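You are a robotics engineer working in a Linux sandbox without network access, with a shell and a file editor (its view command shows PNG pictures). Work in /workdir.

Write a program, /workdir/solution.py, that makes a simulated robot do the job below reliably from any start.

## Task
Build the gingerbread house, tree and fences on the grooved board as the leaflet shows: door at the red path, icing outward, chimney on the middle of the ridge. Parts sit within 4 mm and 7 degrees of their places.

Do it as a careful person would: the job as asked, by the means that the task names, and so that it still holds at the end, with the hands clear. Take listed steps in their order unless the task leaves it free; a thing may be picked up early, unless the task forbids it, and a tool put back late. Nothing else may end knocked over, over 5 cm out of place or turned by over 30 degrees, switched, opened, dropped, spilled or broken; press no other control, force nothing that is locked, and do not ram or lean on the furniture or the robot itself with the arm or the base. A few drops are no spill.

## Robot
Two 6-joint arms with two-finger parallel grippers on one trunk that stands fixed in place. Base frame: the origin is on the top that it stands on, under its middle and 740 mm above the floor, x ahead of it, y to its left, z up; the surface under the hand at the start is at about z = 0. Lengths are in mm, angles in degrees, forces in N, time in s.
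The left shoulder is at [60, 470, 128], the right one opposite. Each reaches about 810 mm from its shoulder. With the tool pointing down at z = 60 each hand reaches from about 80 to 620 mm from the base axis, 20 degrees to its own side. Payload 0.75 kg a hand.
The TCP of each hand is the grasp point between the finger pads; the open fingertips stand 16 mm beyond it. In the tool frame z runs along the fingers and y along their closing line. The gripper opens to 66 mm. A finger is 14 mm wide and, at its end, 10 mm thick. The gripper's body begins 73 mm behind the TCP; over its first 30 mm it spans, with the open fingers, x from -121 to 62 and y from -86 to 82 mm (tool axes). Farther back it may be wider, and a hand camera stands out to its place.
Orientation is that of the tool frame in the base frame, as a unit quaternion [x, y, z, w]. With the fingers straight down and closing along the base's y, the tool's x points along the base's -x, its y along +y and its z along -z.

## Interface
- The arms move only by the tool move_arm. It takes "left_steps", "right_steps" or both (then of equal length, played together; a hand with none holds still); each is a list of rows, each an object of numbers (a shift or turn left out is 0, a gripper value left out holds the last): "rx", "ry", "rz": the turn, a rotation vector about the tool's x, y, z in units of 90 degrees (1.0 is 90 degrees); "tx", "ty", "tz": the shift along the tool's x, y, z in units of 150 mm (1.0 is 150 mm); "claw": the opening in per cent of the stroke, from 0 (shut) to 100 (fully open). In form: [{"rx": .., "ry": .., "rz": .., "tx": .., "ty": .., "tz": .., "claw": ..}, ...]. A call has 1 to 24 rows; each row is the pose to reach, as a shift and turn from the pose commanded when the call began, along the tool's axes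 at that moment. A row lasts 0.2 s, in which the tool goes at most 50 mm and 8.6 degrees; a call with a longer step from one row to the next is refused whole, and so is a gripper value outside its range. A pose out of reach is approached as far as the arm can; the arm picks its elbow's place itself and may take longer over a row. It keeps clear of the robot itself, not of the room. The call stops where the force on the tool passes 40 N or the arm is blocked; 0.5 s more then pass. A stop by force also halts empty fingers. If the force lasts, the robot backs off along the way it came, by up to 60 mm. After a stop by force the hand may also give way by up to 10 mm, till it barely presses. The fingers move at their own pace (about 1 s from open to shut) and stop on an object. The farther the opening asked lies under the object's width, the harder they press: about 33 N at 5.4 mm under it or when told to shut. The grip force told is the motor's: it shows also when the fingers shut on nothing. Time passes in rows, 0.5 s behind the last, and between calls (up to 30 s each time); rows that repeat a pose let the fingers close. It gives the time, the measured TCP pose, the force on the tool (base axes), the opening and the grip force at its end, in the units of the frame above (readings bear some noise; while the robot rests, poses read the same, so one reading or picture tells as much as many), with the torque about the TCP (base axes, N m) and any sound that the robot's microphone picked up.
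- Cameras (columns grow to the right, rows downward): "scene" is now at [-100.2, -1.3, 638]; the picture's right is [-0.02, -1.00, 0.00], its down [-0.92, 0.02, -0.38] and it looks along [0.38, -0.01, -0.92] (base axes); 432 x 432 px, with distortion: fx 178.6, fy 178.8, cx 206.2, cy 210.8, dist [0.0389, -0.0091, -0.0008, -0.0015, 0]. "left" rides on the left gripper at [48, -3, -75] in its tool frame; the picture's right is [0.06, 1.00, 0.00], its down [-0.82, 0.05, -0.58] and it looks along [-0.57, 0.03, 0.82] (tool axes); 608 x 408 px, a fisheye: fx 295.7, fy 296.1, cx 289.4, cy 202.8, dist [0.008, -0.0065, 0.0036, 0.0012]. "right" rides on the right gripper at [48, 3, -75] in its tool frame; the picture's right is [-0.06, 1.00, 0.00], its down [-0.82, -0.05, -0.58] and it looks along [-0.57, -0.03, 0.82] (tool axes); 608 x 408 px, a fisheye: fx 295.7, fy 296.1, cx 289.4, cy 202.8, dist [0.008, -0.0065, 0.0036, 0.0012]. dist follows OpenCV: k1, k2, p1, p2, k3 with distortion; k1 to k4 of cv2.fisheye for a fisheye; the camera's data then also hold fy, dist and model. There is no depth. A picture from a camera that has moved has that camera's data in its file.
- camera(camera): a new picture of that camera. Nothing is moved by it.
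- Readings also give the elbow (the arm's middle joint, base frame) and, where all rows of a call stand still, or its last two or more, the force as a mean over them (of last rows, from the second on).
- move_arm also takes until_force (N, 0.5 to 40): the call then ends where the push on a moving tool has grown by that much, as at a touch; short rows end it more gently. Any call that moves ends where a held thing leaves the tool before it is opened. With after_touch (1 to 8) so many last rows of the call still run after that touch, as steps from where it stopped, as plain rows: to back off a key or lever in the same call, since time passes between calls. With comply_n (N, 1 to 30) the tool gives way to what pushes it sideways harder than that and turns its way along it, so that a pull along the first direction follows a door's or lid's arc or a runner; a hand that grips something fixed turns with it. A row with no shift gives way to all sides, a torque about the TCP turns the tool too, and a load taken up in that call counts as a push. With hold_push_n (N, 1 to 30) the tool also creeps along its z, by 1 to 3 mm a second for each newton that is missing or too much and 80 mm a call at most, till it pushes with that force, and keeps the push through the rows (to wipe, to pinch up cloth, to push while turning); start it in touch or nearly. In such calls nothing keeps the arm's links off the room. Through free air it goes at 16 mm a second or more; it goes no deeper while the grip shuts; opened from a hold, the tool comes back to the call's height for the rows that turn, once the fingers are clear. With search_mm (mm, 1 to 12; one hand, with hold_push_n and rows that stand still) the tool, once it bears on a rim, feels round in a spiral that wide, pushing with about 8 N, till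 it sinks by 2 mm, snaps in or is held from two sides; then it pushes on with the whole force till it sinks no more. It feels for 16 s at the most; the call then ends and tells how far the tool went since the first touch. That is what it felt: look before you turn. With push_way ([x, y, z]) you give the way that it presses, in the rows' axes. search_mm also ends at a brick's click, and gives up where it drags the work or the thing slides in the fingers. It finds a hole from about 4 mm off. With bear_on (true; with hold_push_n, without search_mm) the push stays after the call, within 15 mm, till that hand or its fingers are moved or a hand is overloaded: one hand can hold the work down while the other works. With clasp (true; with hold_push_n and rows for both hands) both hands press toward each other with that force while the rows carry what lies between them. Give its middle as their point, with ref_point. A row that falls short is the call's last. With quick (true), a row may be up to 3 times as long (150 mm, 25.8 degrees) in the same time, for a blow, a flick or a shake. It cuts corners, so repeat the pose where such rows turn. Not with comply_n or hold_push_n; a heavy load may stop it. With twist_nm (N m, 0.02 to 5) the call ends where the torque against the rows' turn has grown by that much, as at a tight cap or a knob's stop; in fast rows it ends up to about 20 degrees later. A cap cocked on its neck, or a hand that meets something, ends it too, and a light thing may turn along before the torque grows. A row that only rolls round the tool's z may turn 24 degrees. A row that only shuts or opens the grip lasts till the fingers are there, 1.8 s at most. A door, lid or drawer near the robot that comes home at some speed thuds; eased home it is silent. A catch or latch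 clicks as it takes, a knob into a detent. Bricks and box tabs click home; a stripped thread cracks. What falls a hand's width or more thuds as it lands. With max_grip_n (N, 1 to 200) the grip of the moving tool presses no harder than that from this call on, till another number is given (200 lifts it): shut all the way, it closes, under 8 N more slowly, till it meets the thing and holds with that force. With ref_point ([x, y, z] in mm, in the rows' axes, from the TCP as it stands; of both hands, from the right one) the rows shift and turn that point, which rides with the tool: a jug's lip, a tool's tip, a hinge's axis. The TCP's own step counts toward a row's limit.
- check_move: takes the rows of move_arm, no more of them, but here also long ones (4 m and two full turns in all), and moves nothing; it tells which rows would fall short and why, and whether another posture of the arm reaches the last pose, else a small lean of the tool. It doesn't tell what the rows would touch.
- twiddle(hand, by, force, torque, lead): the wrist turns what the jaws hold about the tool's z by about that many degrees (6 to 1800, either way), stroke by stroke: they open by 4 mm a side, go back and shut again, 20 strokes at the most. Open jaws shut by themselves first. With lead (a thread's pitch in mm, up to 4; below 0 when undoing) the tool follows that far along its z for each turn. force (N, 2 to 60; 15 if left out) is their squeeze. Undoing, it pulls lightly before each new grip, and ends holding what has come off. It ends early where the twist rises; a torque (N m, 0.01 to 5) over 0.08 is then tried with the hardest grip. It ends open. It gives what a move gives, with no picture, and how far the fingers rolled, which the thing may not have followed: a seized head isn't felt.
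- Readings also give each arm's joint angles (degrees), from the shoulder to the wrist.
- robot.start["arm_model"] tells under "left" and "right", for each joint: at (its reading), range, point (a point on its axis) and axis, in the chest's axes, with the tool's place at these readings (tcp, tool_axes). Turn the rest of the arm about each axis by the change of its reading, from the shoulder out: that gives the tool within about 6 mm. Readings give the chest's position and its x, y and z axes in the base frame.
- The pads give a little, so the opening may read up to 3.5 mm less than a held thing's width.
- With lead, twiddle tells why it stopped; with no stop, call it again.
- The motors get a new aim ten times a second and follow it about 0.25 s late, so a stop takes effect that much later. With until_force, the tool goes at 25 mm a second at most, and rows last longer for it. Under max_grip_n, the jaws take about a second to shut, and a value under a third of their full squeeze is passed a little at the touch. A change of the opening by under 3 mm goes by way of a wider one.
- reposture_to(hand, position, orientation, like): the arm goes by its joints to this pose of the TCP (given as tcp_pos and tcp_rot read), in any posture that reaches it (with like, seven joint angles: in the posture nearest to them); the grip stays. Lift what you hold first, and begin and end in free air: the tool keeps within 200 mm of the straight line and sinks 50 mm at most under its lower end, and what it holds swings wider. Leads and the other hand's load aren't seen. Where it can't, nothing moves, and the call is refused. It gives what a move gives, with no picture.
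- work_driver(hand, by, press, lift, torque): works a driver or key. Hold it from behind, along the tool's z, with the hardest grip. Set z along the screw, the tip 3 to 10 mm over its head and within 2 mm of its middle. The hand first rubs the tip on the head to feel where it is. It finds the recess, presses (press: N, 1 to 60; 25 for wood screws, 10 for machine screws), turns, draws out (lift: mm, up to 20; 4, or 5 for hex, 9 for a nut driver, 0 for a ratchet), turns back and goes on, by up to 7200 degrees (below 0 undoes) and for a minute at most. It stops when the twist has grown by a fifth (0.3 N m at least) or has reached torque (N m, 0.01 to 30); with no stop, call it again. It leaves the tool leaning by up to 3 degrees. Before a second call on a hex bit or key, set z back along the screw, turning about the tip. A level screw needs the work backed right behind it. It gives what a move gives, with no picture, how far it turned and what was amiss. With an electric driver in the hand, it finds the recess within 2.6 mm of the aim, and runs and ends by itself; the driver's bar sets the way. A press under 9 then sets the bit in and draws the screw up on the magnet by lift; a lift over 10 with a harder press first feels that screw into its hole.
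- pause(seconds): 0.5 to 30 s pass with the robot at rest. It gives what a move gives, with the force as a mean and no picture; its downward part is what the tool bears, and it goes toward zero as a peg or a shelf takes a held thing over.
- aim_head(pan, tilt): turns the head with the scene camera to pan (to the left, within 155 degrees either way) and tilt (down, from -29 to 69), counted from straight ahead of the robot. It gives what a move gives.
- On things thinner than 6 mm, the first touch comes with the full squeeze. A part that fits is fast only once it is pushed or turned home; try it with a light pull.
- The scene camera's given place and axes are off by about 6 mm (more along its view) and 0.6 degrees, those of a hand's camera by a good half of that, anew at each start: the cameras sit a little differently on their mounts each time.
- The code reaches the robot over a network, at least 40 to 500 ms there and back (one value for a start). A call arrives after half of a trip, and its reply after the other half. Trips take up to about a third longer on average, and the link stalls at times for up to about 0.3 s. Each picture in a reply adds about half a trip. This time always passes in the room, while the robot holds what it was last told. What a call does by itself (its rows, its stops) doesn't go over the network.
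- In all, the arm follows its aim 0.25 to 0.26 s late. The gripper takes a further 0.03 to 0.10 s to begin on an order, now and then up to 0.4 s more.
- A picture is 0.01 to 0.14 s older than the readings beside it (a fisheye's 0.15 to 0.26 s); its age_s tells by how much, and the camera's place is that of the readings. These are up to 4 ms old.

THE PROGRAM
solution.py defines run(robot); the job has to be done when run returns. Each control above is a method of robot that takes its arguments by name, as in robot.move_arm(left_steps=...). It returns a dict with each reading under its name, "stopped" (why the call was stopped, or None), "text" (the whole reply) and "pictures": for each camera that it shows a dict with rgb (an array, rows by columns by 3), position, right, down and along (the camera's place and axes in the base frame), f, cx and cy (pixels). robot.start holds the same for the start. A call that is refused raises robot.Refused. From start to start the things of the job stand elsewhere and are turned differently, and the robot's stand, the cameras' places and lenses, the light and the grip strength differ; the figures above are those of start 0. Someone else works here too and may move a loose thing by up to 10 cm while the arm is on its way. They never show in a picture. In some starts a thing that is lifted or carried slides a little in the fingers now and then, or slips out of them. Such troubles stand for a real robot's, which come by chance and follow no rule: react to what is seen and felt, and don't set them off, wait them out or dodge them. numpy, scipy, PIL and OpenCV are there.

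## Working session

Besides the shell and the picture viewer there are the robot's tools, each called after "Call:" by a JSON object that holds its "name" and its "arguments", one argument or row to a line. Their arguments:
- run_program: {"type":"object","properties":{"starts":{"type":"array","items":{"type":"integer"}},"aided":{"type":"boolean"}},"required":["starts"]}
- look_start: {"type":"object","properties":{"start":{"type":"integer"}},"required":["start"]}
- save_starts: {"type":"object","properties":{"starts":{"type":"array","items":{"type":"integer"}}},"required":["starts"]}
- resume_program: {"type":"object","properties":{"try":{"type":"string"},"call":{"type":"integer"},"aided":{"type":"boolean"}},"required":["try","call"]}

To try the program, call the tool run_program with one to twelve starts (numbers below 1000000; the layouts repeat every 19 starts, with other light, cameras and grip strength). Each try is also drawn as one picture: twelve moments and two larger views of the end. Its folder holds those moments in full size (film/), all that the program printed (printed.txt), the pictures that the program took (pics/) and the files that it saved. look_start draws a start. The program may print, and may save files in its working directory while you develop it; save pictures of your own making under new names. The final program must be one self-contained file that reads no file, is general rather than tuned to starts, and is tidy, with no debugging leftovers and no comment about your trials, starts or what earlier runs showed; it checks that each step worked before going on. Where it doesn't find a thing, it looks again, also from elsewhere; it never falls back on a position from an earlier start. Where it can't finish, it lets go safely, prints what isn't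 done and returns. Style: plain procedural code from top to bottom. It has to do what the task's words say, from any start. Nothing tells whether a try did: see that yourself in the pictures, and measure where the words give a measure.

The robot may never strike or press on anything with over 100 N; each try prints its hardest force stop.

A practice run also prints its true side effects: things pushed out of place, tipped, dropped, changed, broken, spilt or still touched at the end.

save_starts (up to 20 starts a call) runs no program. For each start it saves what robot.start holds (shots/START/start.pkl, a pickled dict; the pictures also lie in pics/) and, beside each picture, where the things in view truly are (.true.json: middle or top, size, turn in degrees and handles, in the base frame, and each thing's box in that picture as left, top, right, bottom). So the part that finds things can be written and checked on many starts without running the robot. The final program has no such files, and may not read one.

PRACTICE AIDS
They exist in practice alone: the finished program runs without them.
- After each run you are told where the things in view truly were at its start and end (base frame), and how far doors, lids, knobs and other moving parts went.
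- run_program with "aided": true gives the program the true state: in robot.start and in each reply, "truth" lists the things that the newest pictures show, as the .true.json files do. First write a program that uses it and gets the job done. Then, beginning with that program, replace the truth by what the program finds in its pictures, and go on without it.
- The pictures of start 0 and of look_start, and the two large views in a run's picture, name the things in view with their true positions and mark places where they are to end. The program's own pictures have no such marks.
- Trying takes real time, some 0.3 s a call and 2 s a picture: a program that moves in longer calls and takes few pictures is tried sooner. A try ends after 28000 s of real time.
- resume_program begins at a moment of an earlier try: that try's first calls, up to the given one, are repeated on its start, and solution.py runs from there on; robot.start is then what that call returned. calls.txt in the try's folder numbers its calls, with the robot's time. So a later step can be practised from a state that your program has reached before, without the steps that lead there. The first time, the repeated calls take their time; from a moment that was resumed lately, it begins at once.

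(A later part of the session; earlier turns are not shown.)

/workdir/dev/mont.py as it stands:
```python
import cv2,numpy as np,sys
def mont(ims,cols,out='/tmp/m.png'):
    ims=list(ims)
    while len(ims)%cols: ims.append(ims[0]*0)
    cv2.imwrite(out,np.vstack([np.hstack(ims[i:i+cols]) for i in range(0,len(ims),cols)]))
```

Call:
{"name": "run_program", "arguments": {
  "starts": [1000,1001,1002,1003,1004,1005,1006,1007,1008,1009,1010,1011]
}}

```text
start 1000: the program ran to its end; ended at 1298 s after 534 calls; force stops 0; side effects: none; picture: runs/033_start1000/film.png
truly, at the start (base frame, mm): grooved white board middle [253.0, -63.0, 10.0], turned -71.0 degrees; gingerbread gable with the door middle [337.0, 230.0, 76.0], turned -96.0 degrees; gingerbread gable with the window middle [392.0, 225.0, 76.0], turned -96.0 degrees; gingerbread side wall middle [225.0, 241.0, 34.0], turned -96.0 degrees; gingerbread roof panel middle [349.0, -319.0, 53.0], turned -93.0 degrees; gingerbread fence middle [249.0, -292.0, 31.0], turned -93.0 degrees; gingerbread side wall middle [281.0, 235.0, 34.0], turned -96.0 degrees; gingerbread roof panel middle [410.0, -322.0, 53.0], turned -93.0 degrees; gingerbread fence middle [244.0, -392.0, 31.0], turned -93.0 degrees; lower half of the tree middle [299.0, -295.0, 41.0], turned -93.0 degrees; upper half of the tree middle [294.0, -394.0, 53.0], turned -93.0 degrees; gingerbread chimney middle [339.0, -497.0, 27.0], turned -97.0 degrees; wall rack middle [309.0, 233.0, 9.0], turned -96.0 degrees; green staff t-shirt middle [557.0, 93.0, 44.0]; roof rack middle [330.0, -346.0, 9.0], turned -93.0 degrees; gingerbread house leaflet middle [568.0, -363.0, 133.0], turned -90.0 degrees
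truly, at the end (base frame, mm): grooved white board middle [253.0, -63.0, 10.0], turned -71.0 degrees; gingerbread gable with the door middle [221.0, -32.0, 76.0], turned -71.0 degrees; gingerbread gable with the window middle [307.0, -3.0, 76.0], turned 109.0 degrees; gingerbread side wall middle [278.0, -57.0, 48.0], turned 19.0 degrees; gingerbread roof panel middle [252.0, 22.0, 114.0], turned -161.0 degrees; gingerbread fence middle [149.0, 8.0, 31.0], turned -71.0 degrees; gingerbread side wall middle [251.0, 23.0, 48.0], turned -161.0 degrees; gingerbread roof panel middle [276.0, -56.0, 114.0], turned 19.0 degrees; gingerbread fence middle [187.0, -106.0, 31.0], turned -71.0 degrees; lower half of the tree middle [316.0, -139.0, 41.0], turned -71.0 degrees; upper half of the tree middle [316.0, -139.0, 63.0], turned -161.0 degrees; gingerbread chimney middle [264.0, -17.0, 162.0], turned 109.0 degrees; roof rack middle [329.0, -346.0, 9.0], turned -93.0 degrees; wall rack middle [309.0, 233.0, 9.0], turned -96.0 degrees; gingerbread house leaflet middle [568.0, -363.0, 133.0], turned -90.0 degrees
All parts are in their places.

start 1001: the program ran to its end; ended at 1201 s after 502 calls; force stops 0; side effects: none; picture: runs/033_start1001/film.png
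truly, at the start (base frame, mm): grooved white board middle [253.0, -26.0, 10.0], turned -18.0 degrees; gingerbread gable with the door middle [345.0, 251.0, 76.0], turned -80.0 degrees; gingerbread gable with the window middle [400.0, 261.0, 76.0], turned -80.0 degrees; gingerbread side wall middle [234.0, 230.0, 34.0], turned -80.0 degrees; gingerbread roof panel middle [343.0, -278.0, 53.0], turned -93.0 degrees; gingerbread fence middle [244.0, -251.0, 31.0], turned -93.0 degrees; gingerbread side wall middle [290.0, 241.0, 34.0], turned -80.0 degrees; gingerbread roof panel middle [405.0, -282.0, 53.0], turned -93.0 degrees; gingerbread fence middle [238.0, -350.0, 31.0], turned -93.0 degrees; lower half of the tree middle [294.0, -254.0, 41.0], turned -93.0 degrees; upper half of the tree middle [288.0, -353.0, 53.0], turned -93.0 degrees; gingerbread chimney middle [458.0, -438.0, 19.0], turned 138.0 degrees; wall rack middle [317.0, 246.0, 9.0], turned -80.0 degrees; green staff t-shirt middle [557.0, 143.0, 44.0]; roof rack middle [325.0, -305.0, 9.0], turned -93.0 degrees; gingerbread house leaflet middle [585.0, -275.0, 133.0], turned -87.0 degrees
truly, at the end (base frame, mm): grooved white board middle [253.0, -26.0, 10.0], turned -18.0 degrees; gingerbread gable with the door middle [209.0, -33.0, 76.0], turned -18.0 degrees; gingerbread gable with the window middle [237.0, 52.0, 76.0], turned 162.0 degrees; gingerbread side wall middle [264.0, -3.0, 48.0], turned 72.0 degrees; gingerbread roof panel middle [184.0, 22.0, 114.0], turned -108.0 degrees; gingerbread fence middle [135.0, -67.0, 31.0], turned -18.0 degrees; gingerbread side wall middle [183.0, 22.0, 48.0], turned -108.0 degrees; gingerbread roof panel middle [262.0, -3.0, 114.0], turned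 72.0 degrees; gingerbread fence middle [249.0, -105.0, 31.0], turned -18.0 degrees; lower half of the tree middle [353.0, -21.0, 41.0], turned -18.0 degrees; upper half of the tree middle [353.0, -21.0, 63.0], turned 72.0 degrees; gingerbread chimney middle [223.0, 8.0, 162.0], turned -18.0 degrees; roof rack middle [322.0, -306.0, 9.0], turned -94.0 degrees; wall rack middle [317.0, 246.0, 9.0], turned -80.0 degrees; gingerbread house leaflet middle [585.0, -275.0, 133.0], turned -87.0 degrees
All parts are in their places.

start 1002: the program ran to its end; ended at 1141 s after 465 calls; force stops 0; side effects: none; picture: runs/033_start1002/film.png
truly, at the start (base frame, mm): grooved white board middle [334.0, -37.0, 10.0], turned 8.0 degrees; gingerbread gable with the door middle [388.0, 268.0, 76.0], turned -72.0 degrees; gingerbread gable with the window middle [441.0, 285.0, 76.0], turned -72.0 degrees; gingerbread side wall middle [281.0, 233.0, 34.0], turned -72.0 degrees; gingerbread roof panel middle [387.0, -262.0, 53.0], turned -90.0 degrees; gingerbread fence middle [286.0, -240.0, 31.0], turned -90.0 degrees; gingerbread side wall middle [335.0, 250.0, 34.0], turned -72.0 degrees; gingerbread roof panel middle [449.0, -262.0, 53.0], turned -90.0 degrees; gingerbread fence middle [286.0, -340.0, 31.0], turned -90.0 degrees; lower half of the tree middle [336.0, -240.0, 41.0], turned -90.0 degrees; upper half of the tree middle [336.0, -340.0, 53.0], turned -90.0 degrees; gingerbread chimney middle [457.0, -444.0, 27.0], turned -43.0 degrees; wall rack middle [361.0, 259.0, 9.0], turned -72.0 degrees; roof rack middle [370.0, -290.0, 9.0], turned -90.0 degrees; green staff t-shirt middle [607.0, 143.0, 44.0]; gingerbread house leaflet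 middle [639.0, -247.0, 133.0], turned -88.0 degrees
truly, at the end (base frame, mm): grooved white board middle [334.0, -37.0, 10.0], turned 8.0 degrees; gingerbread gable with the door middle [298.0, -62.0, 76.0], turned 8.0 degrees; gingerbread gable with the window middle [286.0, 27.0, 76.0], turned -173.0 degrees; gingerbread side wall middle [333.0, -12.0, 48.0], turned 98.0 degrees; gingerbread roof panel middle [251.0, -22.0, 114.0], turned -83.0 degrees; gingerbread fence middle [246.0, -125.0, 31.0], turned 8.0 degrees; gingerbread side wall middle [250.0, -23.0, 48.0], turned -82.0 degrees; gingerbread roof panel middle [332.0, -11.0, 114.0], turned 97.0 degrees; gingerbread fence middle [365.0, -109.0, 31.0], turned 8.0 degrees; lower half of the tree middle [423.0, 10.0, 41.0], turned 7.0 degrees; upper half of the tree middle [422.0, 10.0, 63.0], turned 97.0 degrees; gingerbread chimney middle [292.0, -17.0, 162.0], turned -173.0 degrees; roof rack middle [369.0, -290.0, 9.0], turned -90.0 degrees; wall rack middle [361.0, 259.0, 9.0], turned -72.0 degrees
All parts are in their places.

start 1003: the program ran to its end; ended at 1440 s after 559 calls; force stops 0; side effects: none; picture: runs/033_start1003/film.png
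truly, at the start (base frame, mm): grooved white board middle [271.0, -13.0, 10.0], turned -84.0 degrees; gingerbread gable with the door middle [290.0, 269.0, 76.0], turned -86.0 degrees; gingerbread gable with the window middle [345.0, 273.0, 76.0], turned -86.0 degrees; gingerbread side wall middle [178.0, 260.0, 34.0], turned -86.0 degrees; gingerbread roof panel middle [288.0, -270.0, 53.0], turned -91.0 degrees; gingerbread fence middle [188.0, -247.0, 31.0], turned -91.0 degrees; gingerbread side wall middle [234.0, 264.0, 34.0], turned -86.0 degrees; gingerbread roof panel middle [350.0, -271.0, 53.0], turned -91.0 degrees; gingerbread fence middle [187.0, -347.0, 31.0], turned -91.0 degrees; lower half of the tree middle [238.0, -248.0, 41.0], turned -91.0 degrees; upper half of the tree middle [237.0, -348.0, 53.0], turned -91.0 degrees; gingerbread chimney middle [418.0, -375.0, 27.0], turned -85.0 degrees; wall rack middle [262.0, 267.0, 9.0], turned -86.0 degrees; green staff t-shirt middle [507.0, 143.0, 44.0]; roof rack middle [271.0, -298.0, 9.0], turned -91.0 degrees; gingerbread house leaflet middle [548.0, -293.0, 133.0], turned -91.0 degrees
truly, at the end (base frame, mm): grooved white board middle [271.0, -13.0, 10.0], turned -84.0 degrees; gingerbread gable with the door middle [247.0, 24.0, 76.0], turned -84.0 degrees; gingerbread gable with the window middle [336.0, 34.0, 76.0], turned 96.0 degrees; gingerbread side wall middle [296.0, -13.0, 48.0], turned 6.0 degrees; gingerbread roof panel middle [288.0, 70.0, 114.0], turned -174.0 degrees; gingerbread fence middle [185.0, 78.0, 31.0], turned -84.0 degrees; gingerbread side wall middle [287.0, 71.0, 48.0], turned -174.0 degrees; gingerbread roof panel middle [296.0, -11.0, 114.0], turned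 6.0 degrees; gingerbread fence middle [198.0, -41.0, 31.0], turned -84.0 degrees; lower half of the tree middle [316.0, -102.0, 41.0], turned -84.0 degrees; upper half of the tree middle [316.0, -101.0, 63.0], turned -173.0 degrees; gingerbread chimney middle [291.0, 29.0, 162.0], turned -84.0 degrees; roof rack middle [268.0, -299.0, 9.0], turned -91.0 degrees; wall rack middle [262.0, 267.0, 9.0], turned -86.0 degrees; gingerbread house leaflet middle [548.0, -293.0, 133.0], turned -91.0 degrees; green staff t-shirt middle [507.0, 143.0, 44.0]
All parts are in their places.

start 1004: the program ran to its end; ended at 1345 s after 557 calls; force stops 0; side effects: none; picture: runs/033_start1004/film.png
truly, at the start (base frame, mm): grooved white board middle [297.0, -57.0, 10.0], turned -64.0 degrees; gingerbread gable with the door middle [337.0, 220.0, 76.0], turned -92.0 degrees; gingerbread gable with the window middle [393.0, 218.0, 76.0], turned -92.0 degrees; gingerbread side wall middle [225.0, 225.0, 34.0], turned -92.0 degrees; gingerbread roof panel middle [337.0, -312.0, 53.0], turned -90.0 degrees; gingerbread fence middle [236.0, -290.0, 31.0], turned -90.0 degrees; gingerbread side wall middle [281.0, 222.0, 34.0], turned -92.0 degrees; gingerbread roof panel middle [399.0, -312.0, 53.0], turned -90.0 degrees; gingerbread fence middle [236.0, -390.0, 31.0], turned -90.0 degrees; lower half of the tree middle [286.0, -290.0, 41.0], turned -90.0 degrees; upper half of the tree middle [286.0, -390.0, 53.0], turned -90.0 degrees; gingerbread chimney middle [483.0, -355.0, 27.0], turned -95.0 degrees; wall rack middle [309.0, 221.0, 9.0], turned -92.0 degrees; roof rack middle [320.0, -340.0, 9.0], turned -90.0 degrees; green staff t-shirt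 middle [557.0, 93.0, 44.0]; gingerbread house leaflet middle [605.0, -325.0, 133.0], turned -90.0 degrees
truly, at the end (base frame, mm): grooved white board middle [297.0, -57.0, 10.0], turned -64.0 degrees; gingerbread gable with the door middle [261.0, -29.0, 76.0], turned -64.0 degrees; gingerbread gable with the window middle [342.0, 11.0, 76.0], turned 116.0 degrees; gingerbread side wall middle [320.0, -47.0, 48.0], turned 26.0 degrees; gingerbread roof panel middle [284.0, 28.0, 114.0], turned -154.0 degrees; gingerbread fence middle [185.0, 0.0, 31.0], turned -64.0 degrees; gingerbread side wall middle [283.0, 28.0, 48.0], turned -154.0 degrees; gingerbread roof panel middle [320.0, -46.0, 114.0], turned 26.0 degrees; gingerbread fence middle [238.0, -108.0, 31.0], turned -64.0 degrees; lower half of the tree middle [370.0, -124.0, 41.0], turned -64.0 degrees; upper half of the tree middle [370.0, -124.0, 63.0], turned 26.0 degrees; gingerbread chimney middle [301.0, -10.0, 162.0], turned -64.0 degrees; roof rack middle [316.0, -340.0, 9.0], turned -90.0 degrees; wall rack middle [309.0, 221.0, 9.0], turned -92.0 degrees; gingerbread house leaflet middle [605.0, -325.0, 133.0], turned -90.0 degrees
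All parts are in their places.

start 1005: the program ran to its end; ended at 1551 s after 520 calls; force stops 0; side effects: none; picture: runs/033_start1005/film.png
truly, at the start (base frame, mm): grooved white board middle [207.0, -13.0, 10.0], turned -79.0 degrees; gingerbread gable with the door middle [240.0, 263.0, 76.0], turned -98.0 degrees; gingerbread gable with the window middle [295.0, 256.0, 76.0], turned -98.0 degrees; gingerbread side wall middle [129.0, 279.0, 34.0], turned -98.0 degrees; gingerbread roof panel middle [237.0, -262.0, 53.0], turned -90.0 degrees; gingerbread fence middle [136.0, -240.0, 31.0], turned -90.0 degrees; gingerbread side wall middle [184.0, 271.0, 34.0], turned -98.0 degrees; gingerbread roof panel middle [299.0, -262.0, 53.0], turned -90.0 degrees; gingerbread fence middle [136.0, -340.0, 31.0], turned -90.0 degrees; lower half of the tree middle [186.0, -240.0, 41.0], turned -90.0 degrees; upper half of the tree middle [186.0, -340.0, 53.0], turned -90.0 degrees; gingerbread chimney middle [363.0, -395.0, 27.0], turned -168.0 degrees; green staff t-shirt middle [457.0, 143.0, 44.0]; gingerbread house leaflet middle [505.0, -275.0, 133.0], turned -90.0 degrees; roof rack middle [220.0, -290.0, 9.0], turned -90.0 degrees; wall rack middle [212.0, 267.0, 9.0], turned -98.0 degrees
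truly, at the end (base frame, mm): grooved white board middle [207.0, -13.0, 10.0], turned -79.0 degrees; gingerbread gable with the door middle [180.0, 22.0, 76.0], turned -79.0 degrees; gingerbread gable with the window middle [268.0, 40.0, 76.0], turned 101.0 degrees; gingerbread side wall middle [233.0, -10.0, 48.0], turned 11.0 degrees; gingerbread roof panel middle [216.0, 71.0, 114.0], turned -169.0 degrees; gingerbread fence middle [113.0, 70.0, 31.0], turned -78.0 degrees; gingerbread side wall middle [216.0, 72.0, 48.0], turned -169.0 degrees; gingerbread roof panel middle [231.0, -9.0, 114.0], turned 11.0 degrees; gingerbread fence middle [137.0, -47.0, 31.0], turned -79.0 degrees; lower half of the tree middle [260.0, -97.0, 41.0], turned -79.0 degrees; upper half of the tree middle [261.0, -96.0, 63.0], turned -169.0 degrees; gingerbread chimney middle [222.0, 31.0, 162.0], turned -79.0 degrees; roof rack middle [218.0, -292.0, 9.0], turned -90.0 degrees; wall rack middle [211.0, 267.0, 9.0], turned -98.0 degrees; gingerbread house leaflet middle [505.0, -275.0, 133.0], turned -90.0 degrees; green staff t-shirt middle [457.0, 143.0, 44.0]
All parts are in their places.

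start 1006: the program ran to its end; ended at 1655 s after 611 calls; force stops 0; side effects: none; picture: runs/033_start1006/film.png
truly, at the start (base frame, mm): grooved white board middle [248.0, -14.0, 10.0], turned -172.0 degrees; gingerbread gable with the door middle [291.0, 211.0, 76.0], turned -94.0 degrees; gingerbread gable with the window middle [347.0, 207.0, 76.0], turned -94.0 degrees; gingerbread side wall middle [179.0, 219.0, 34.0], turned -94.0 degrees; gingerbread roof panel middle [291.0, -285.0, 53.0], turned -92.0 degrees; gingerbread fence middle [191.0, -258.0, 31.0], turned -92.0 degrees; gingerbread side wall middle [235.0, 215.0, 34.0], turned -94.0 degrees; gingerbread roof panel middle [353.0, -287.0, 53.0], turned -92.0 degrees; gingerbread fence middle [187.0, -358.0, 31.0], turned -92.0 degrees; lower half of the tree middle [241.0, -261.0, 41.0], turned -92.0 degrees; upper half of the tree middle [237.0, -360.0, 53.0], turned -92.0 degrees; gingerbread chimney middle [288.0, -472.0, 27.0], turned 39.0 degrees; wall rack middle [263.0, 213.0, 9.0], turned -94.0 degrees; green staff t-shirt middle [507.0, 93.0, 44.0]; gingerbread house leaflet middle [524.0, -297.0, 133.0], turned -89.0 degrees; roof rack middle [273.0, -312.0, 9.0], turned -92.0 degrees
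truly, at the end (base frame, mm): grooved white board middle [249.0, -14.0, 10.0], turned -172.0 degrees; gingerbread gable with the door middle [286.0, 11.0, 76.0], turned -172.0 degrees; gingerbread gable with the window middle [298.0, -78.0, 76.0], turned 8.0 degrees; gingerbread side wall middle [251.0, -39.0, 48.0], turned -82.0 degrees; gingerbread roof panel middle [333.0, -28.0, 114.0], turned 98.0 degrees; gingerbread fence middle [338.0, 74.0, 31.0], turned -173.0 degrees; gingerbread side wall middle [334.0, -28.0, 48.0], turned 98.0 degrees; gingerbread roof panel middle [251.0, -38.0, 114.0], turned -82.0 degrees; gingerbread fence middle [219.0, 59.0, 31.0], turned -172.0 degrees; lower half of the tree middle [162.0, -61.0, 41.0], turned -172.0 degrees; upper half of the tree middle [162.0, -61.0, 63.0], turned -82.0 degrees; gingerbread chimney middle [292.0, -33.0, 162.0], turned -172.0 degrees; roof rack middle [272.0, -312.0, 9.0], turned -93.0 degrees; gingerbread house leaflet middle [524.0, -297.0, 133.0], turned -89.0 degrees; wall rack middle [261.0, 213.0, 9.0], turned -94.0 degrees
All parts are in their places.

start 1007: the program ran to its end; ended at 1214 s after 482 calls; force stops 0; side effects: none; picture: runs/033_start1007/film.png
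truly, at the start (base frame, mm): grooved white board middle [268.0, -4.0, 10.0], turned -92.0 degrees; gingerbread gable with the door middle [286.0, 284.0, 76.0], turned -82.0 degrees; gingerbread gable with the window middle [342.0, 292.0, 76.0], turned -82.0 degrees; gingerbread side wall middle [175.0, 268.0, 34.0], turned -82.0 degrees; gingerbread roof panel middle [299.0, -256.0, 53.0], turned -90.0 degrees; gingerbread fence middle [198.0, -234.0, 31.0], turned -90.0 degrees; gingerbread side wall middle [231.0, 276.0, 34.0], turned -82.0 degrees; gingerbread roof panel middle [361.0, -257.0, 53.0], turned -90.0 degrees; gingerbread fence middle [197.0, -333.0, 31.0], turned -90.0 degrees; lower half of the tree middle [248.0, -234.0, 41.0], turned -90.0 degrees; upper half of the tree middle [247.0, -334.0, 53.0], turned -90.0 degrees; gingerbread chimney middle [356.0, -421.0, 12.0], turned -152.0 degrees; wall rack middle [258.0, 280.0, 9.0], turned -82.0 degrees; green staff t-shirt middle [507.0, 143.0, 44.0]; roof rack middle [282.0, -284.0, 9.0], turned -90.0 degrees; gingerbread house leaflet middle [548.0, -319.0, 133.0], turned -91.0 degrees
truly, at the end (base frame, mm): grooved white board middle [268.0, -4.0, 10.0], turned -92.0 degrees; gingerbread gable with the door middle [249.0, 36.0, 76.0], turned -92.0 degrees; gingerbread gable with the window middle [339.0, 33.0, 76.0], turned 88.0 degrees; gingerbread side wall middle [293.0, -7.0, 48.0], turned -2.0 degrees; gingerbread roof panel middle [297.0, 76.0, 114.0], turned 178.0 degrees; gingerbread fence middle [196.0, 98.0, 31.0], turned -92.0 degrees; gingerbread side wall middle [296.0, 76.0, 48.0], turned 178.0 degrees; gingerbread roof panel middle [293.0, -6.0, 114.0], turned -2.0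 degrees; gingerbread fence middle [191.0, -21.0, 31.0], turned -92.0 degrees; lower half of the tree middle [300.0, -98.0, 41.0], turned -92.0 degrees; upper half of the tree middle [300.0, -98.0, 63.0], turned 179.0 degrees; gingerbread chimney middle [294.0, 35.0, 162.0], turned -92.0 degrees; roof rack middle [281.0, -284.0, 9.0], turned -90.0 degrees; wall rack middle [258.0, 280.0, 9.0], turned -82.0 degrees; gingerbread house leaflet middle [548.0, -319.0, 133.0], turned -91.0 degrees; green staff t-shirt middle [507.0, 143.0, 44.0]
All parts are in their places.

start 1008: the program ran to its end; ended at 1693 s after 642 calls; force stops 0; side effects: none; picture: runs/033_start1008/film.png
truly, at the start (base frame, mm): grooved white board middle [282.0, -43.0, 10.0], turned -170.0 degrees; gingerbread gable with the door middle [334.0, 230.0, 76.0], turned -94.0 degrees; gingerbread gable with the window middle [390.0, 226.0, 76.0], turned -94.0 degrees; gingerbread side wall middle [223.0, 238.0, 34.0], turned -94.0 degrees; gingerbread roof panel middle [344.0, -300.0, 53.0], turned -84.0 degrees; gingerbread fence middle [241.0, -289.0, 31.0], turned -84.0 degrees; gingerbread side wall middle [279.0, 234.0, 34.0], turned -94.0 degrees; gingerbread roof panel middle [406.0, -293.0, 53.0], turned -84.0 degrees; gingerbread fence middle [252.0, -388.0, 31.0], turned -84.0 degrees; lower half of the tree middle [291.0, -283.0, 41.0], turned -84.0 degrees; upper half of the tree middle [302.0, -383.0, 53.0], turned -84.0 degrees; gingerbread chimney middle [405.0, -471.0, 19.0], turned 60.0 degrees; wall rack middle [307.0, 232.0, 9.0], turned -94.0 degrees; roof rack middle [330.0, -329.0, 9.0], turned -84.0 degrees; green staff t-shirt middle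 [557.0, 93.0, 44.0]; gingerbread house leaflet middle [591.0, -312.0, 133.0], turned -92.0 degrees
truly, at the end (base frame, mm): grooved white board middle [282.0, -43.0, 10.0], turned -170.0 degrees; gingerbread gable with the door middle [318.0, -17.0, 76.0], turned -170.0 degrees; gingerbread gable with the window middle [334.0, -105.0, 76.0], turned 10.0 degrees; gingerbread side wall middle [284.0, -68.0, 48.0], turned -80.0 degrees; gingerbread roof panel middle [366.0, -54.0, 114.0], turned 100.0 degrees; gingerbread fence middle [368.0, 49.0, 31.0], turned -170.0 degrees; gingerbread side wall middle [367.0, -54.0, 48.0], turned 100.0 degrees; gingerbread roof panel middle [286.0, -68.0, 114.0], turned -80.0 degrees; gingerbread fence middle [250.0, 29.0, 31.0], turned -170.0 degrees; lower half of the tree middle [196.0, -93.0, 41.0], turned -170.0 degrees; upper half of the tree middle [197.0, -93.0, 63.0], turned -80.0 degrees; gingerbread chimney middle [326.0, -62.0, 162.0], turned -170.0 degrees; roof rack middle [329.0, -329.0, 9.0], turned -84.0 degrees; wall rack middle [307.0, 232.0, 9.0], turned -94.0 degrees; gingerbread house leaflet middle [591.0, -312.0, 133.0], turned -92.0 degrees
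All parts are in their places.

start 1009: the program ran to its end; ended at 1153 s after 466 calls; force stops 0; side effects: none; picture: runs/033_start1009/film.png
truly, at the start (base frame, mm): grooved white board middle [305.0, -3.0, 10.0], turned 32.0 degrees; gingerbread gable with the door middle [388.0, 277.0, 76.0], turned -81.0 degrees; gingerbread gable with the window middle [443.0, 286.0, 76.0], turned -81.0 degrees; gingerbread side wall middle [278.0, 259.0, 34.0], turned -81.0 degrees; gingerbread roof panel middle [387.0, -262.0, 53.0], turned -90.0 degrees; gingerbread fence middle [286.0, -240.0, 31.0], turned -90.0 degrees; gingerbread side wall middle [333.0, 268.0, 34.0], turned -81.0 degrees; gingerbread roof panel middle [449.0, -262.0, 53.0], turned -90.0 degrees; gingerbread fence middle [286.0, -340.0, 31.0], turned -90.0 degrees; lower half of the tree middle [336.0, -240.0, 41.0], turned -90.0 degrees; upper half of the tree middle [336.0, -340.0, 53.0], turned -90.0 degrees; gingerbread chimney middle [480.0, -434.0, 27.0], turned 137.0 degrees; wall rack middle [360.0, 272.0, 9.0], turned -81.0 degrees; roof rack middle [370.0, -290.0, 9.0], turned -90.0 degrees; green staff t-shirt middle [607.0, 143.0, 44.0]; gingerbread house leaflet middle [638.0, -260.0, 133.0], turned -93.0 degrees
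truly, at the end (base frame, mm): grooved white board middle [305.0, -3.0, 10.0], turned 32.0 degrees; gingerbread gable with the door middle [283.0, -41.0, 76.0], turned 32.0 degrees; gingerbread gable with the window middle [235.0, 35.0, 76.0], turned -148.0 degrees; gingerbread side wall middle [294.0, 19.0, 48.0], turned 122.0 degrees; gingerbread roof panel middle [223.0, -24.0, 114.0], turned -58.0 degrees; gingerbread fence middle [262.0, -120.0, 31.0], turned 32.0 degrees; gingerbread side wall middle [223.0, -26.0, 48.0], turned -58.0 degrees; gingerbread roof panel middle [292.0, 20.0, 114.0], turned 122.0 degrees; gingerbread fence middle [363.0, -56.0, 31.0], turned 32.0 degrees; lower half of the tree middle [366.0, 77.0, 41.0], turned 33.0 degrees; upper half of the tree middle [365.0, 77.0, 63.0], turned 122.0 degrees; gingerbread chimney middle [258.0, -2.0, 162.0], turned 32.0 degrees; roof rack middle [370.0, -290.0, 9.0], turned -90.0 degrees; wall rack middle [361.0, 272.0, 9.0], turned -81.0 degrees; gingerbread house leaflet middle [638.0, -260.0, 133.0], turned -93.0 degrees
All parts are in their places.

start 1010: the program ran to its end; ended at 1292 s after 536 calls; force stops 0; side effects: none; picture: runs/033_start1010/film.png
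truly, at the start (base frame, mm): grooved white board middle [295.0, -67.0, 10.0], turned -97.0 degrees; gingerbread gable with the door middle [343.0, 262.0, 76.0], turned -78.0 degrees; gingerbread gable with the window middle [398.0, 274.0, 76.0], turned -78.0 degrees; gingerbread side wall middle [234.0, 238.0, 34.0], turned -78.0 degrees; gingerbread roof panel middle [337.0, -312.0, 53.0], turned -90.0 degrees; gingerbread fence middle [236.0, -290.0, 31.0], turned -90.0 degrees; gingerbread side wall middle [288.0, 250.0, 34.0], turned -78.0 degrees; gingerbread roof panel middle [399.0, -312.0, 53.0], turned -90.0 degrees; gingerbread fence middle [236.0, -390.0, 31.0], turned -90.0 degrees; lower half of the tree middle [286.0, -290.0, 41.0], turned -90.0 degrees; upper half of the tree middle [286.0, -390.0, 53.0], turned -90.0 degrees; gingerbread chimney middle [366.0, -477.0, 27.0], turned -90.0 degrees; wall rack middle [316.0, 256.0, 9.0], turned -78.0 degrees; roof rack middle [320.0, -340.0, 9.0], turned -90.0 degrees; green staff t-shirt middle [557.0, 93.0, 44.0]; gingerbread house leaflet middle [582.0, -337.0, 133.0], turned -92.0 degrees
truly, at the end (base frame, mm): grooved white board middle [295.0, -67.0, 10.0], turned -97.0 degrees; gingerbread gable with the door middle [280.0, -24.0, 76.0], turned -97.0 degrees; gingerbread gable with the window middle [370.0, -35.0, 76.0], turned 84.0 degrees; gingerbread side wall middle [320.0, -71.0, 48.0], turned -6.0 degrees; gingerbread roof panel middle [330.0, 11.0, 114.0], turned 174.0 degrees; gingerbread fence middle [231.0, 41.0, 31.0], turned -96.0 degrees; gingerbread side wall middle [330.0, 12.0, 48.0], turned 174.0 degrees; gingerbread roof panel middle [321.0, -70.0, 114.0], turned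 -6.0 degrees; gingerbread fence middle [217.0, -78.0, 31.0], turned -96.0 degrees; lower half of the tree middle [320.0, -163.0, 41.0], turned -96.0 degrees; upper half of the tree middle [320.0, -162.0, 63.0], turned 174.0 degrees; gingerbread chimney middle [325.0, -29.0, 162.0], turned -96.0 degrees; roof rack middle [318.0, -340.0, 9.0], turned -90.0 degrees; wall rack middle [316.0, 256.0, 9.0], turned -78.0 degrees; gingerbread house leaflet middle [582.0, -337.0, 133.0], turned -92.0 degrees
All parts are in their places.

start 1011: the program ran to its end; ended at 1339 s after 536 calls; force stops 0; side effects: none; picture: runs/033_start1011/film.png
truly, at the start (base frame, mm): grooved white board middle [242.0, 6.0, 10.0], turned -98.0 degrees; gingerbread gable with the door middle [288.0, 278.0, 76.0], turned -90.0 degrees; gingerbread gable with the window middle [344.0, 278.0, 76.0], turned -90.0 degrees; gingerbread side wall middle [176.0, 278.0, 34.0], turned -90.0 degrees; gingerbread roof panel middle [291.0, -298.0, 53.0], turned -94.0 degrees; gingerbread fence middle [192.0, -269.0, 31.0], turned -94.0 degrees; gingerbread side wall middle [232.0, 278.0, 34.0], turned -90.0 degrees; gingerbread roof panel middle [353.0, -302.0, 53.0], turned -94.0 degrees; gingerbread fence middle [185.0, -369.0, 31.0], turned -94.0 degrees; lower half of the tree middle [242.0, -273.0, 41.0], turned -94.0 degrees; upper half of the tree middle [235.0, -372.0, 53.0], turned -94.0 degrees; gingerbread chimney middle [342.0, -460.0, 19.0], turned -59.0 degrees; wall rack middle [260.0, 278.0, 9.0], turned -90.0 degrees; green staff t-shirt middle [507.0, 143.0, 44.0]; gingerbread house leaflet middle [539.0, -292.0, 133.0], turned -85.0 degrees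; roof rack middle [272.0, -325.0, 9.0], turned -94.0 degrees
truly, at the end (base frame, mm): grooved white board middle [242.0, 6.0, 10.0], turned -98.0 degrees; gingerbread gable with the door middle [227.0, 48.0, 76.0], turned -98.0 degrees; gingerbread gable with the window middle [317.0, 36.0, 76.0], turned 82.0 degrees; gingerbread side wall middle [267.0, 0.0, 48.0], turned -8.0 degrees; gingerbread roof panel middle [277.0, 83.0, 114.0], turned 172.0 degrees; gingerbread fence middle [180.0, 115.0, 31.0], turned -98.0 degrees; gingerbread side wall middle [278.0, 84.0, 48.0], turned 172.0 degrees; gingerbread roof panel middle [267.0, 2.0, 114.0], turned -8.0 degrees; gingerbread fence middle [164.0, -3.0, 31.0], turned -98.0 degrees; lower half of the tree middle [264.0, -91.0, 41.0], turned -97.0 degrees; upper half of the tree middle [263.0, -90.0, 63.0], turned -7.0 degrees; gingerbread chimney middle [275.0, 42.0, 162.0], turned 82.0 degrees; roof rack middle [272.0, -325.0, 9.0], turned -94.0 degrees; wall rack middle [260.0, 278.0, 9.0], turned -90.0 degrees; gingerbread house leaflet middle [539.0, -292.0, 133.0], turned -85.0 degrees; green staff t-shirt middle [507.0, 143.0, 44.0]
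a pose is out of the right arm's reach
there is no free way for the right arm
All parts are in their places.
```

```bash
cd /workdir; md5sum solution.py; wc -l solution.py; ls runs | tail -15; ls runs/033_start1000; cat dev/lib.py | head -40
```

```text
8477965ea926519c3219d82e17a7a77c  solution.py
2212 solution.py
031_start217
032_start221
032_start223
033_start1000
033_start1001
033_start1002
033_start1003
033_start1004
033_start1005
033_start1006
033_start1007
033_start1008
033_start1009
033_start1010
033_start1011
calls.txt
film
film.png
pics
printed.txt
solution.py
import glob,pickle,json,sys,time
for _f in sorted(glob.glob('/workdir/src/*.py')): exec(compile(open(_f).read(),_f,'exec'))
sys.path.insert(0,'/workdir/dev')
from mont import mont
np.set_printoptions(suppress=True,linewidth=220,precision=2)
def loadpic(f):
    p=json.load(open(f.replace('.png','.json'))); p['rgb']=cv2.imread(f)[:,:,::-1].copy(); return p
def overlay(nodes,cam,view,tracked,s=2,reach=1.5,allpts=False):
    im=cv2.resize(np.ascontiguousarray(view['pic']['rgb'][:,:,::-1]),None,fx=s,fy=s,interpolation=cv2.INTER_CUBIC)
    im=(255*(im/255.)**.75).astype('u1')
    cs,_=cv2.findContours(cv2.resize((view['range']<FAR).astype('u1'),None,fx=s,fy=s,interpolation=0),cv2.RETR_LIST,cv2.CHAIN_APPROX_NONE); cv2.drawContours(im,cs,-1,(255,128,0),1)
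    things=[(n['shape'],placed_at(nodes,k)) for k,n in nodes.items() if n['shape']]
    for k in tracked:
        if allpts:
            for u in project(view['pic'],apply(inv(placed_at(nodes,cam))@placed_at(nodes,k),nodes[k]['shape']['edges'][:,:3])):
                cv2.circle(im,tuple(((u+.5)*s-.5).round().astype(int)),0,(255,255,0),-1)
        se=visible_edges(view,placed_at(nodes,cam),nodes[k]['shape'],placed_at(nodes,k),things)
        if not len(se['P']): continue
        o=find_edges(view,se,reach)
        for u,oo in zip(se['uv'],o):
            cv2.circle(im,tuple(((u+.5)*s-.5).round().astype(int)),1,(0,0,255) if np.isnan(oo) else (0,255,0) if abs(oo)<.5 else (0,255,255),-1)
    return np.ascontiguousarray(im[::-1,::-1])
def tcp(r,h): return pose(r[h+'_tcp_pos'],Rotation.from_quat(r[h+'_tcp_rot']).as_matrix())
def truth(s):
    return json.load(open(f'/workdir/shots/{s%19}/pics/000_scene.true.json'))['things']
def tpose(t,z=None):
    return shift(t['centre'][0],t['centre'][1],t['foot_top_z'][1] if z is None else z)@turn(z=t['yaw'])
def tget(tr,n): return [t for t in tr if n in t['name']]
def heavy(nodes): return {k:{**n,'shape':MODELS.get(n['shape'])} for k,n in nodes.items()}
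def load_state(f):
    d=pickle.load(open(f,'rb')); WORLD.clear(); WORLD.update(heavy(d['world'])); import os
    for h in HANDS: ARMS[h]=dict(d['arms'][h],lens=loadpic(f'/workdir/shots/0/pics/000_{h}.png'))
    return d
def load_fit(run,n):
    d=pickle.load(open(f'{run}/fit{n:03d}.pkl','rb')); views={}
    for k,c in d['calls'].items():
        h=k.split()[0]; p=loadpic(picfile(run,c)); v=make_view(p,d['tints'][h]); v['range']=cv2.imdecode(d['ranges'][k],-1).astype('f4') if 'ranges' in d else (FAR*(1-np.unpackbits(d['hidden'][k]).reshape(v['range'].shape))).astype('f4'); views[k]=v
    d.update(views=views,before=heavy(d['before']),after=heavy(d['after'])); return d
def show_fit(run,n,s=1.5,which='after',**k):
    d=load_fit(run,n); return [overlay(d[which],c,v,d['tracked'],s=s,**k) for c,v in d['views'].items()]
```

```bash
cd /workdir; grep -n "PARTS" solution.py | head -20; sed -n 1,140p solution.py
```

```text
1416:PARTS = {name: Part(*row) for name, *row in (
1451:    return [PARTS[name].goal @ flip for flip in FLIPS[:1 + (name in SAME_BOTH_WAYS)]]
1525:    return all(group[:, 0].sum() + 8 >= share * group[:, 1].sum() for group in np.split(counts, [tracked[0] in PARTS]))
1598:    nodes = best_fit(views, family(name), guesses(), WIDE_SEARCH, 25, name in PARTS)
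1676:                if gap(T, placed_at(WORLD, name))[0] > 40 or name in PARTS:
1768:    lift = PARTS[name].clear if WORLD[name]["parent"] == "board" else 30
1819:    drifts = [apply(WORLD[guide]["T"] @ inv(PARTS[guide].goal), point) - point
1820:              for guide in PARTS[name].guides if WORLD[guide]["parent"] == "board"]
1821:    drift = np.mean(drifts or [np.zeros(3)], 0).clip(-2, 2) * (1, 1 if PARTS[name].entries[-1] else 0.3, 1)
1843:    return off[2] < PARTS[name].caught and length(off[:2]) < 10 and length(off[3:]) < 15
1848:    other, part, width = ARMS[arm["other"]], PARTS[name], WORLD["grip"]["width"]
1903:    arm, part = arms[0], PARTS[name]
1930:    arm, part = arms[0], PARTS[name]
1972:        return shift(z=PARTS[name].clear) @ aim_of(name, goal) @ inv(in_hand(name))
1981:    tolerances = (2.8,) * 3 if PARTS[name].entries[-1] else (1.6, 2, 2.4, 2.8)  # what is laid on stays as it is laid
2009:    return any(WORLD[other]["parent"] == "board" for other in PARTS[name].cover)
2033:    part = PARTS[name]
2059:    plan = plan_carry(name, make_grasps(PARTS[name].model, name in loose_things()),
2060:                      [placed_at(WORLD, "board") @ goal for goal in goals], PARTS[name].clear,
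2086:    shapes = {**{name: name for name in LOOSE}, **{name: part.model for name, part in PARTS.items()}}
"""Builds the gingerbread house, the tree and the fences on the grooved board.

Every thing is a small prism model whose pose is fitted to the edges in the hand cameras' pictures. The board
also serves to calibrate the soft arms. One hand carries a part while the other watches it go in.
Lengths are in mm, angles in degrees; poses are 4 x 4 matrices.
"""
import collections
import contextlib
import functools
import itertools

import cv2
import numpy as np
from scipy.ndimage import map_coordinates
from scipy.optimize import least_squares
from scipy.sparse.csgraph import dijkstra
from scipy.spatial.transform import Rotation


class Trouble(Exception):
    """A step did not work."""


class Unseen(Trouble):
    """A thing was not seen where it was sought."""


# ---------------------------------------------------------------- poses and cameras


def pose(p=(0, 0, 0), R=np.eye(3)):
    T = np.eye(4)
    T[:3, :3], T[:3, 3] = R, p
    return T


def twist(v):
    """The pose of a shift v[:3] and a rotation vector v[3:]."""
    return pose(v[:3], cv2.Rodrigues(np.radians(np.array(v[3:], float)))[0])


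def untwist(T):
    return np.r_[T[:3, 3], Rotation.from_matrix(T[:3, :3]).as_rotvec(degrees=True)]


def shift(x=0.0, y=0.0, z=0.0):
    return pose((x, y, z))


def turn(x=0.0, y=0.0, z=0.0):
    return twist((0, 0, 0, x, y, z))


def inv(T):
    return pose(-T[:3, :3].T @ T[:3, 3], T[:3, :3].T)


def apply(T, points):
    return np.asarray(points, float) @ T[:3, :3].T + T[:3, 3]


def unit(v):
    return v / (np.linalg.norm(v, axis=-1, keepdims=True) + 1e-12)


def length(v):
    return np.linalg.norm(v, axis=-1)


def cross(a, b):
    return a[..., [1, 2, 0]] * b[..., [2, 0, 1]] - a[..., [2, 0, 1]] * b[..., [1, 2, 0]]


def gap(A, B):
    """Distance and angle between two poses."""
    v = untwist(inv(A) @ B)
    return np.linalg.norm(v[:3]), np.linalg.norm(v[3:])


def heading(T):
    return np.degrees(np.arctan2(T[1, 0], T[0, 0]))


def frame(p, columns):
    u, _, v = np.linalg.svd(np.array(columns, float).T)
    return pose(p, u @ v)


def camera_pose(pic):
    return frame(pic["position"], (pic["right"], pic["down"], pic["along"]))


def project(pic, X):
    """Pixels of points given in the camera's frame."""
    k = pic["dist"]
    if pic["model"] == "fisheye":
        r = np.hypot(X[..., 0], X[..., 1]) + 1e-9
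        t = np.minimum(np.arctan2(r, X[..., 2]), 1.5)
        s = t * (1 + t ** 2 * (k[0] + t ** 2 * (k[1] + t ** 2 * (k[2] + t ** 2 * k[3])))) / r
        x, y = X[..., 0] * s, X[..., 1] * s
    else:
        x0, y0 = (np.clip(X[..., i] / np.maximum(X[..., 2], 1), -1.6, 1.6) for i in (0, 1))
        r2 = x0 ** 2 + y0 ** 2
        s = 1 + r2 * (k[0] + r2 * (k[1] + r2 * k[4]))
        x = x0 * s + 2 * k[2] * x0 * y0 + k[3] * (r2 + 2 * x0 ** 2)
        y = y0 * s + 2 * k[3] * x0 * y0 + k[2] * (r2 + 2 * y0 ** 2)
    return np.stack([pic["f"] * x + pic["cx"], pic["fy"] * y + pic["cy"]], -1)


def pixel_rays(pic, uv):
    """Unit rays through pixels, in the camera's frame."""
    x, y, k = (uv[..., 0] - pic["cx"]) / pic["f"], (uv[..., 1] - pic["cy"]) / pic["fy"], pic["dist"]
    terms = k if pic["model"] == "fisheye" else (k[0], k[1], k[4], 0)
    t = d = np.hypot(x, y) + 1e-9
    for _ in range(4):
        t = d / (1 + t ** 2 * (terms[0] + t ** 2 * (terms[1] + t ** 2 * (terms[2] + t ** 2 * terms[3]))))
    t = t if pic["model"] == "fisheye" else np.arctan(t)
    return np.stack([np.sin(t) * x / d, np.sin(t) * y / d, np.cos(t)], -1)


# ---------------------------------------------------------------- models
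# A plate's frame has its origin in the middle of the lower edge, z up and the icing toward -y.

KINDS = ("ginger", "green", "wood", "cloth", "icing", "red", "white", "groove", "chamfer", "iced", "plain")
THICK = 7.0
UPRIGHT = turn(x=90)
GROOVES = ((-40, -20, 72.7), (-40, 70, 72.7), (-100, -76, 25.7), (20, -76, 25.7), (93, 35, 12.7))
GROOVE_HALF, CHAMFER = 3.85, 2.0
SLOPE = 51.3
HALF_OUTLINES = {
    "gable": [(70.5, 0), (72, 1.5), (72, 68.7), (69, 70.7), (60.4, 63.5), (46.1, 81.3), (46.1, 41.7), (37.9, 41.7),
              (37.9, 83.5), (35.9, 85.3), (35.9, 94.1), (0, 138.9)],
    "wall": [(38.9, 0), (40.9, 2), (40.9, 28), (49.1, 28), (49.1, 2), (51.1, 0), (62.5, 0), (62.5, 55.8)],
    "roof": [(62, 0), (62, 92.8)],
    "fence": [(23.5, 0), (25, 1.5), (25, 14), (34, 14), (34, 42), (27, 48.8), (20, 42), (20, 35.8), (16, 35.8),
              (16, 42), (9, 48.8), (2, 42), (2, 35.8)],
    "lower": [(10.5, 0), (12, 1.5), (12, 22), (32, 22), (17, 46), (26, 46), (12, 70.2), (6.1, 70.2), (4.1, 68.2),
              (4.1, 45)],
    "upper": [(4.1, 30.7), (4.1, 2), (6.1, 0), (12, 0), (12, 8), (32, 8), (17, 32), (26, 32), (12, 56.2), (18, 56.2),
              (0, 86)],
```

```bash
cd /workdir; sed -n 1408,1452p solution.py; cat runs/033_start1011/printed.txt; ls runs/033_start1011/film; ls dev
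```

```text
# How a part goes in: the height over its place at which it is clear of all, the heights at which it has to hit slots,
# the parts that guide it, the height under which their slots hold it, and how far toward its back it is aimed.
INTO_GROOVE = (34, (14,), (), -np.inf, 0)
INTO_GABLES = (96, (71, 41.5), GABLES, 38, 0.6)
INTO_TREE = (78, (56.2, 31), ("lower tree",), 20, 0)
LAID_ON = (36, (0,), GABLES, -np.inf, 0)
# In the leaflet's order: the model, the rack and the place in it, the place on the board, and what comes on top.
Part = collections.namedtuple("Part", "model rack slot goal cover clear entries guides caught bias")
PARTS = {name: Part(*row) for name, *row in (
    ("door gable", "door gable", "wall rack", (0, 28, -12), HOUSE @ shift(y=-45), WALLS, *INTO_GROOVE),
    ("window gable", "window gable", "wall rack", (0, 84, -12), HOUSE @ shift(y=45) @ turn(z=180), WALLS, *INTO_GROOVE),
    ("first wall", "wall", "wall rack", (0, -28, -12), HOUSE @ turn(z=-90) @ shift(0, -42, 14), ROOFS, *INTO_GABLES),
    ("second wall", "wall", "wall rack", (0, -84, -12), HOUSE @ turn(z=90) @ shift(0, -42, 14), ROOFS, *INTO_GABLES),
    ("first roof", "roof", "roof rack", (-28, 26, -12), HOUSE @ turn(z=-90) @ ROOF, ("chimney",), *LAID_ON),
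    ("second roof", "roof", "roof rack", (-28, 88, -12), HOUSE @ turn(z=90) @ ROOF, ("chimney",), *LAID_ON),
    ("chimney", "chimney", None, None, HOUSE @ shift(z=129.4), (), *LAID_ON),
    ("lower tree", "lower tree", "roof rack", (-50, -34, -12), shift(93, 35, -14), ("upper tree",), *INTO_GROOVE),
    ("upper tree", "upper tree", "roof rack", (50, -34, -8), shift(93, 35) @ turn(z=90), (), *INTO_TREE),
    ("first fence", "fence", "roof rack", (-50, -84, -12), shift(-100, -76, -14), (), *INTO_GROOVE),
    ("second fence", "fence", "roof rack", (50, -84, -12), shift(20, -76, -14), (), *INTO_GROOVE))}
RACKS = ("roof rack", "wall rack")
SAME_BOTH_WAYS = ("chimney", "upper tree")
# How the things that stand on the table may lie, and the colour by which they are sought.
LOOSE = {
    "board": ([shift(z=20)], "red"),
    "roof rack": ([shift(z=18)], "wood"),
    "wall rack": ([shift(z=18)], "wood"),
    "leaflet": ([np.eye(4)], "plain"),
    "heap": ([np.eye(4)], "cloth"),
    "chimney": ([np.eye(4), shift(z=10.8) @ turn(x=88.8), shift(z=18) @ turn(y=88.8)], "ginger"),
}
# How a dropped plate may come to rest: flat on the table, flat on the board or a rack, or upright.
DROPPED = [shift(z=THICK / 2) @ turn(x=-90), shift(z=19 + THICK / 2) @ turn(x=-90), np.eye(4)]
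# Where the fingertips can take a flat plate by two edges: the middle's height, the closing line's turn, the width.
EDGE_HOLDS = {"door gable": (7.6, 90, 15.3), "window gable": (17.5, 90, 38.5), "wall": (27.9, 90, 55.8),
              "fence": (3, 0, 50), "lower tree": (10, 0, 24), "upper tree": (-2, 0, 24)}


def stances_of(name):
    return LOOSE.get(name, (DROPPED, WORLD[name]["shape"]["prisms"][0]["colour"]))


def goals_of(name):
    return [PARTS[name].goal @ flip for flip in FLIPS[:1 + (name in SAME_BOTH_WAYS)]]

a pose is out of the right arm's reach
there is no free way for the right arm
All parts are in their places.
00_0s.png
01_72s.png
02_129s.png
03_172s.png
04_242s.png
05_327s.png
06_468s.png
07_645s.png
08_847s.png
09_997s.png
10_1168s.png
11_1339s.png
base0.py
base1.py
bench.py
benchshow.py
brief.sh
check.py
drift.py
dry.py
drych.py
ed.py
ev.sh
exp10.py
exp18.py
exp7.py
exp8.py
fake.py
fitstat.py
geo.py
hist.py
hist2.py
hooks.py
kin.py
lean.py
lib.py
mk.sh
mont.py
plans.py
resume.py
see.py
shape.py
span.sh
unused.py
vec.py
watchtest.py
x_drop.py
x_move.py
x_nudge.py
x_press.py
x_stop.py
```

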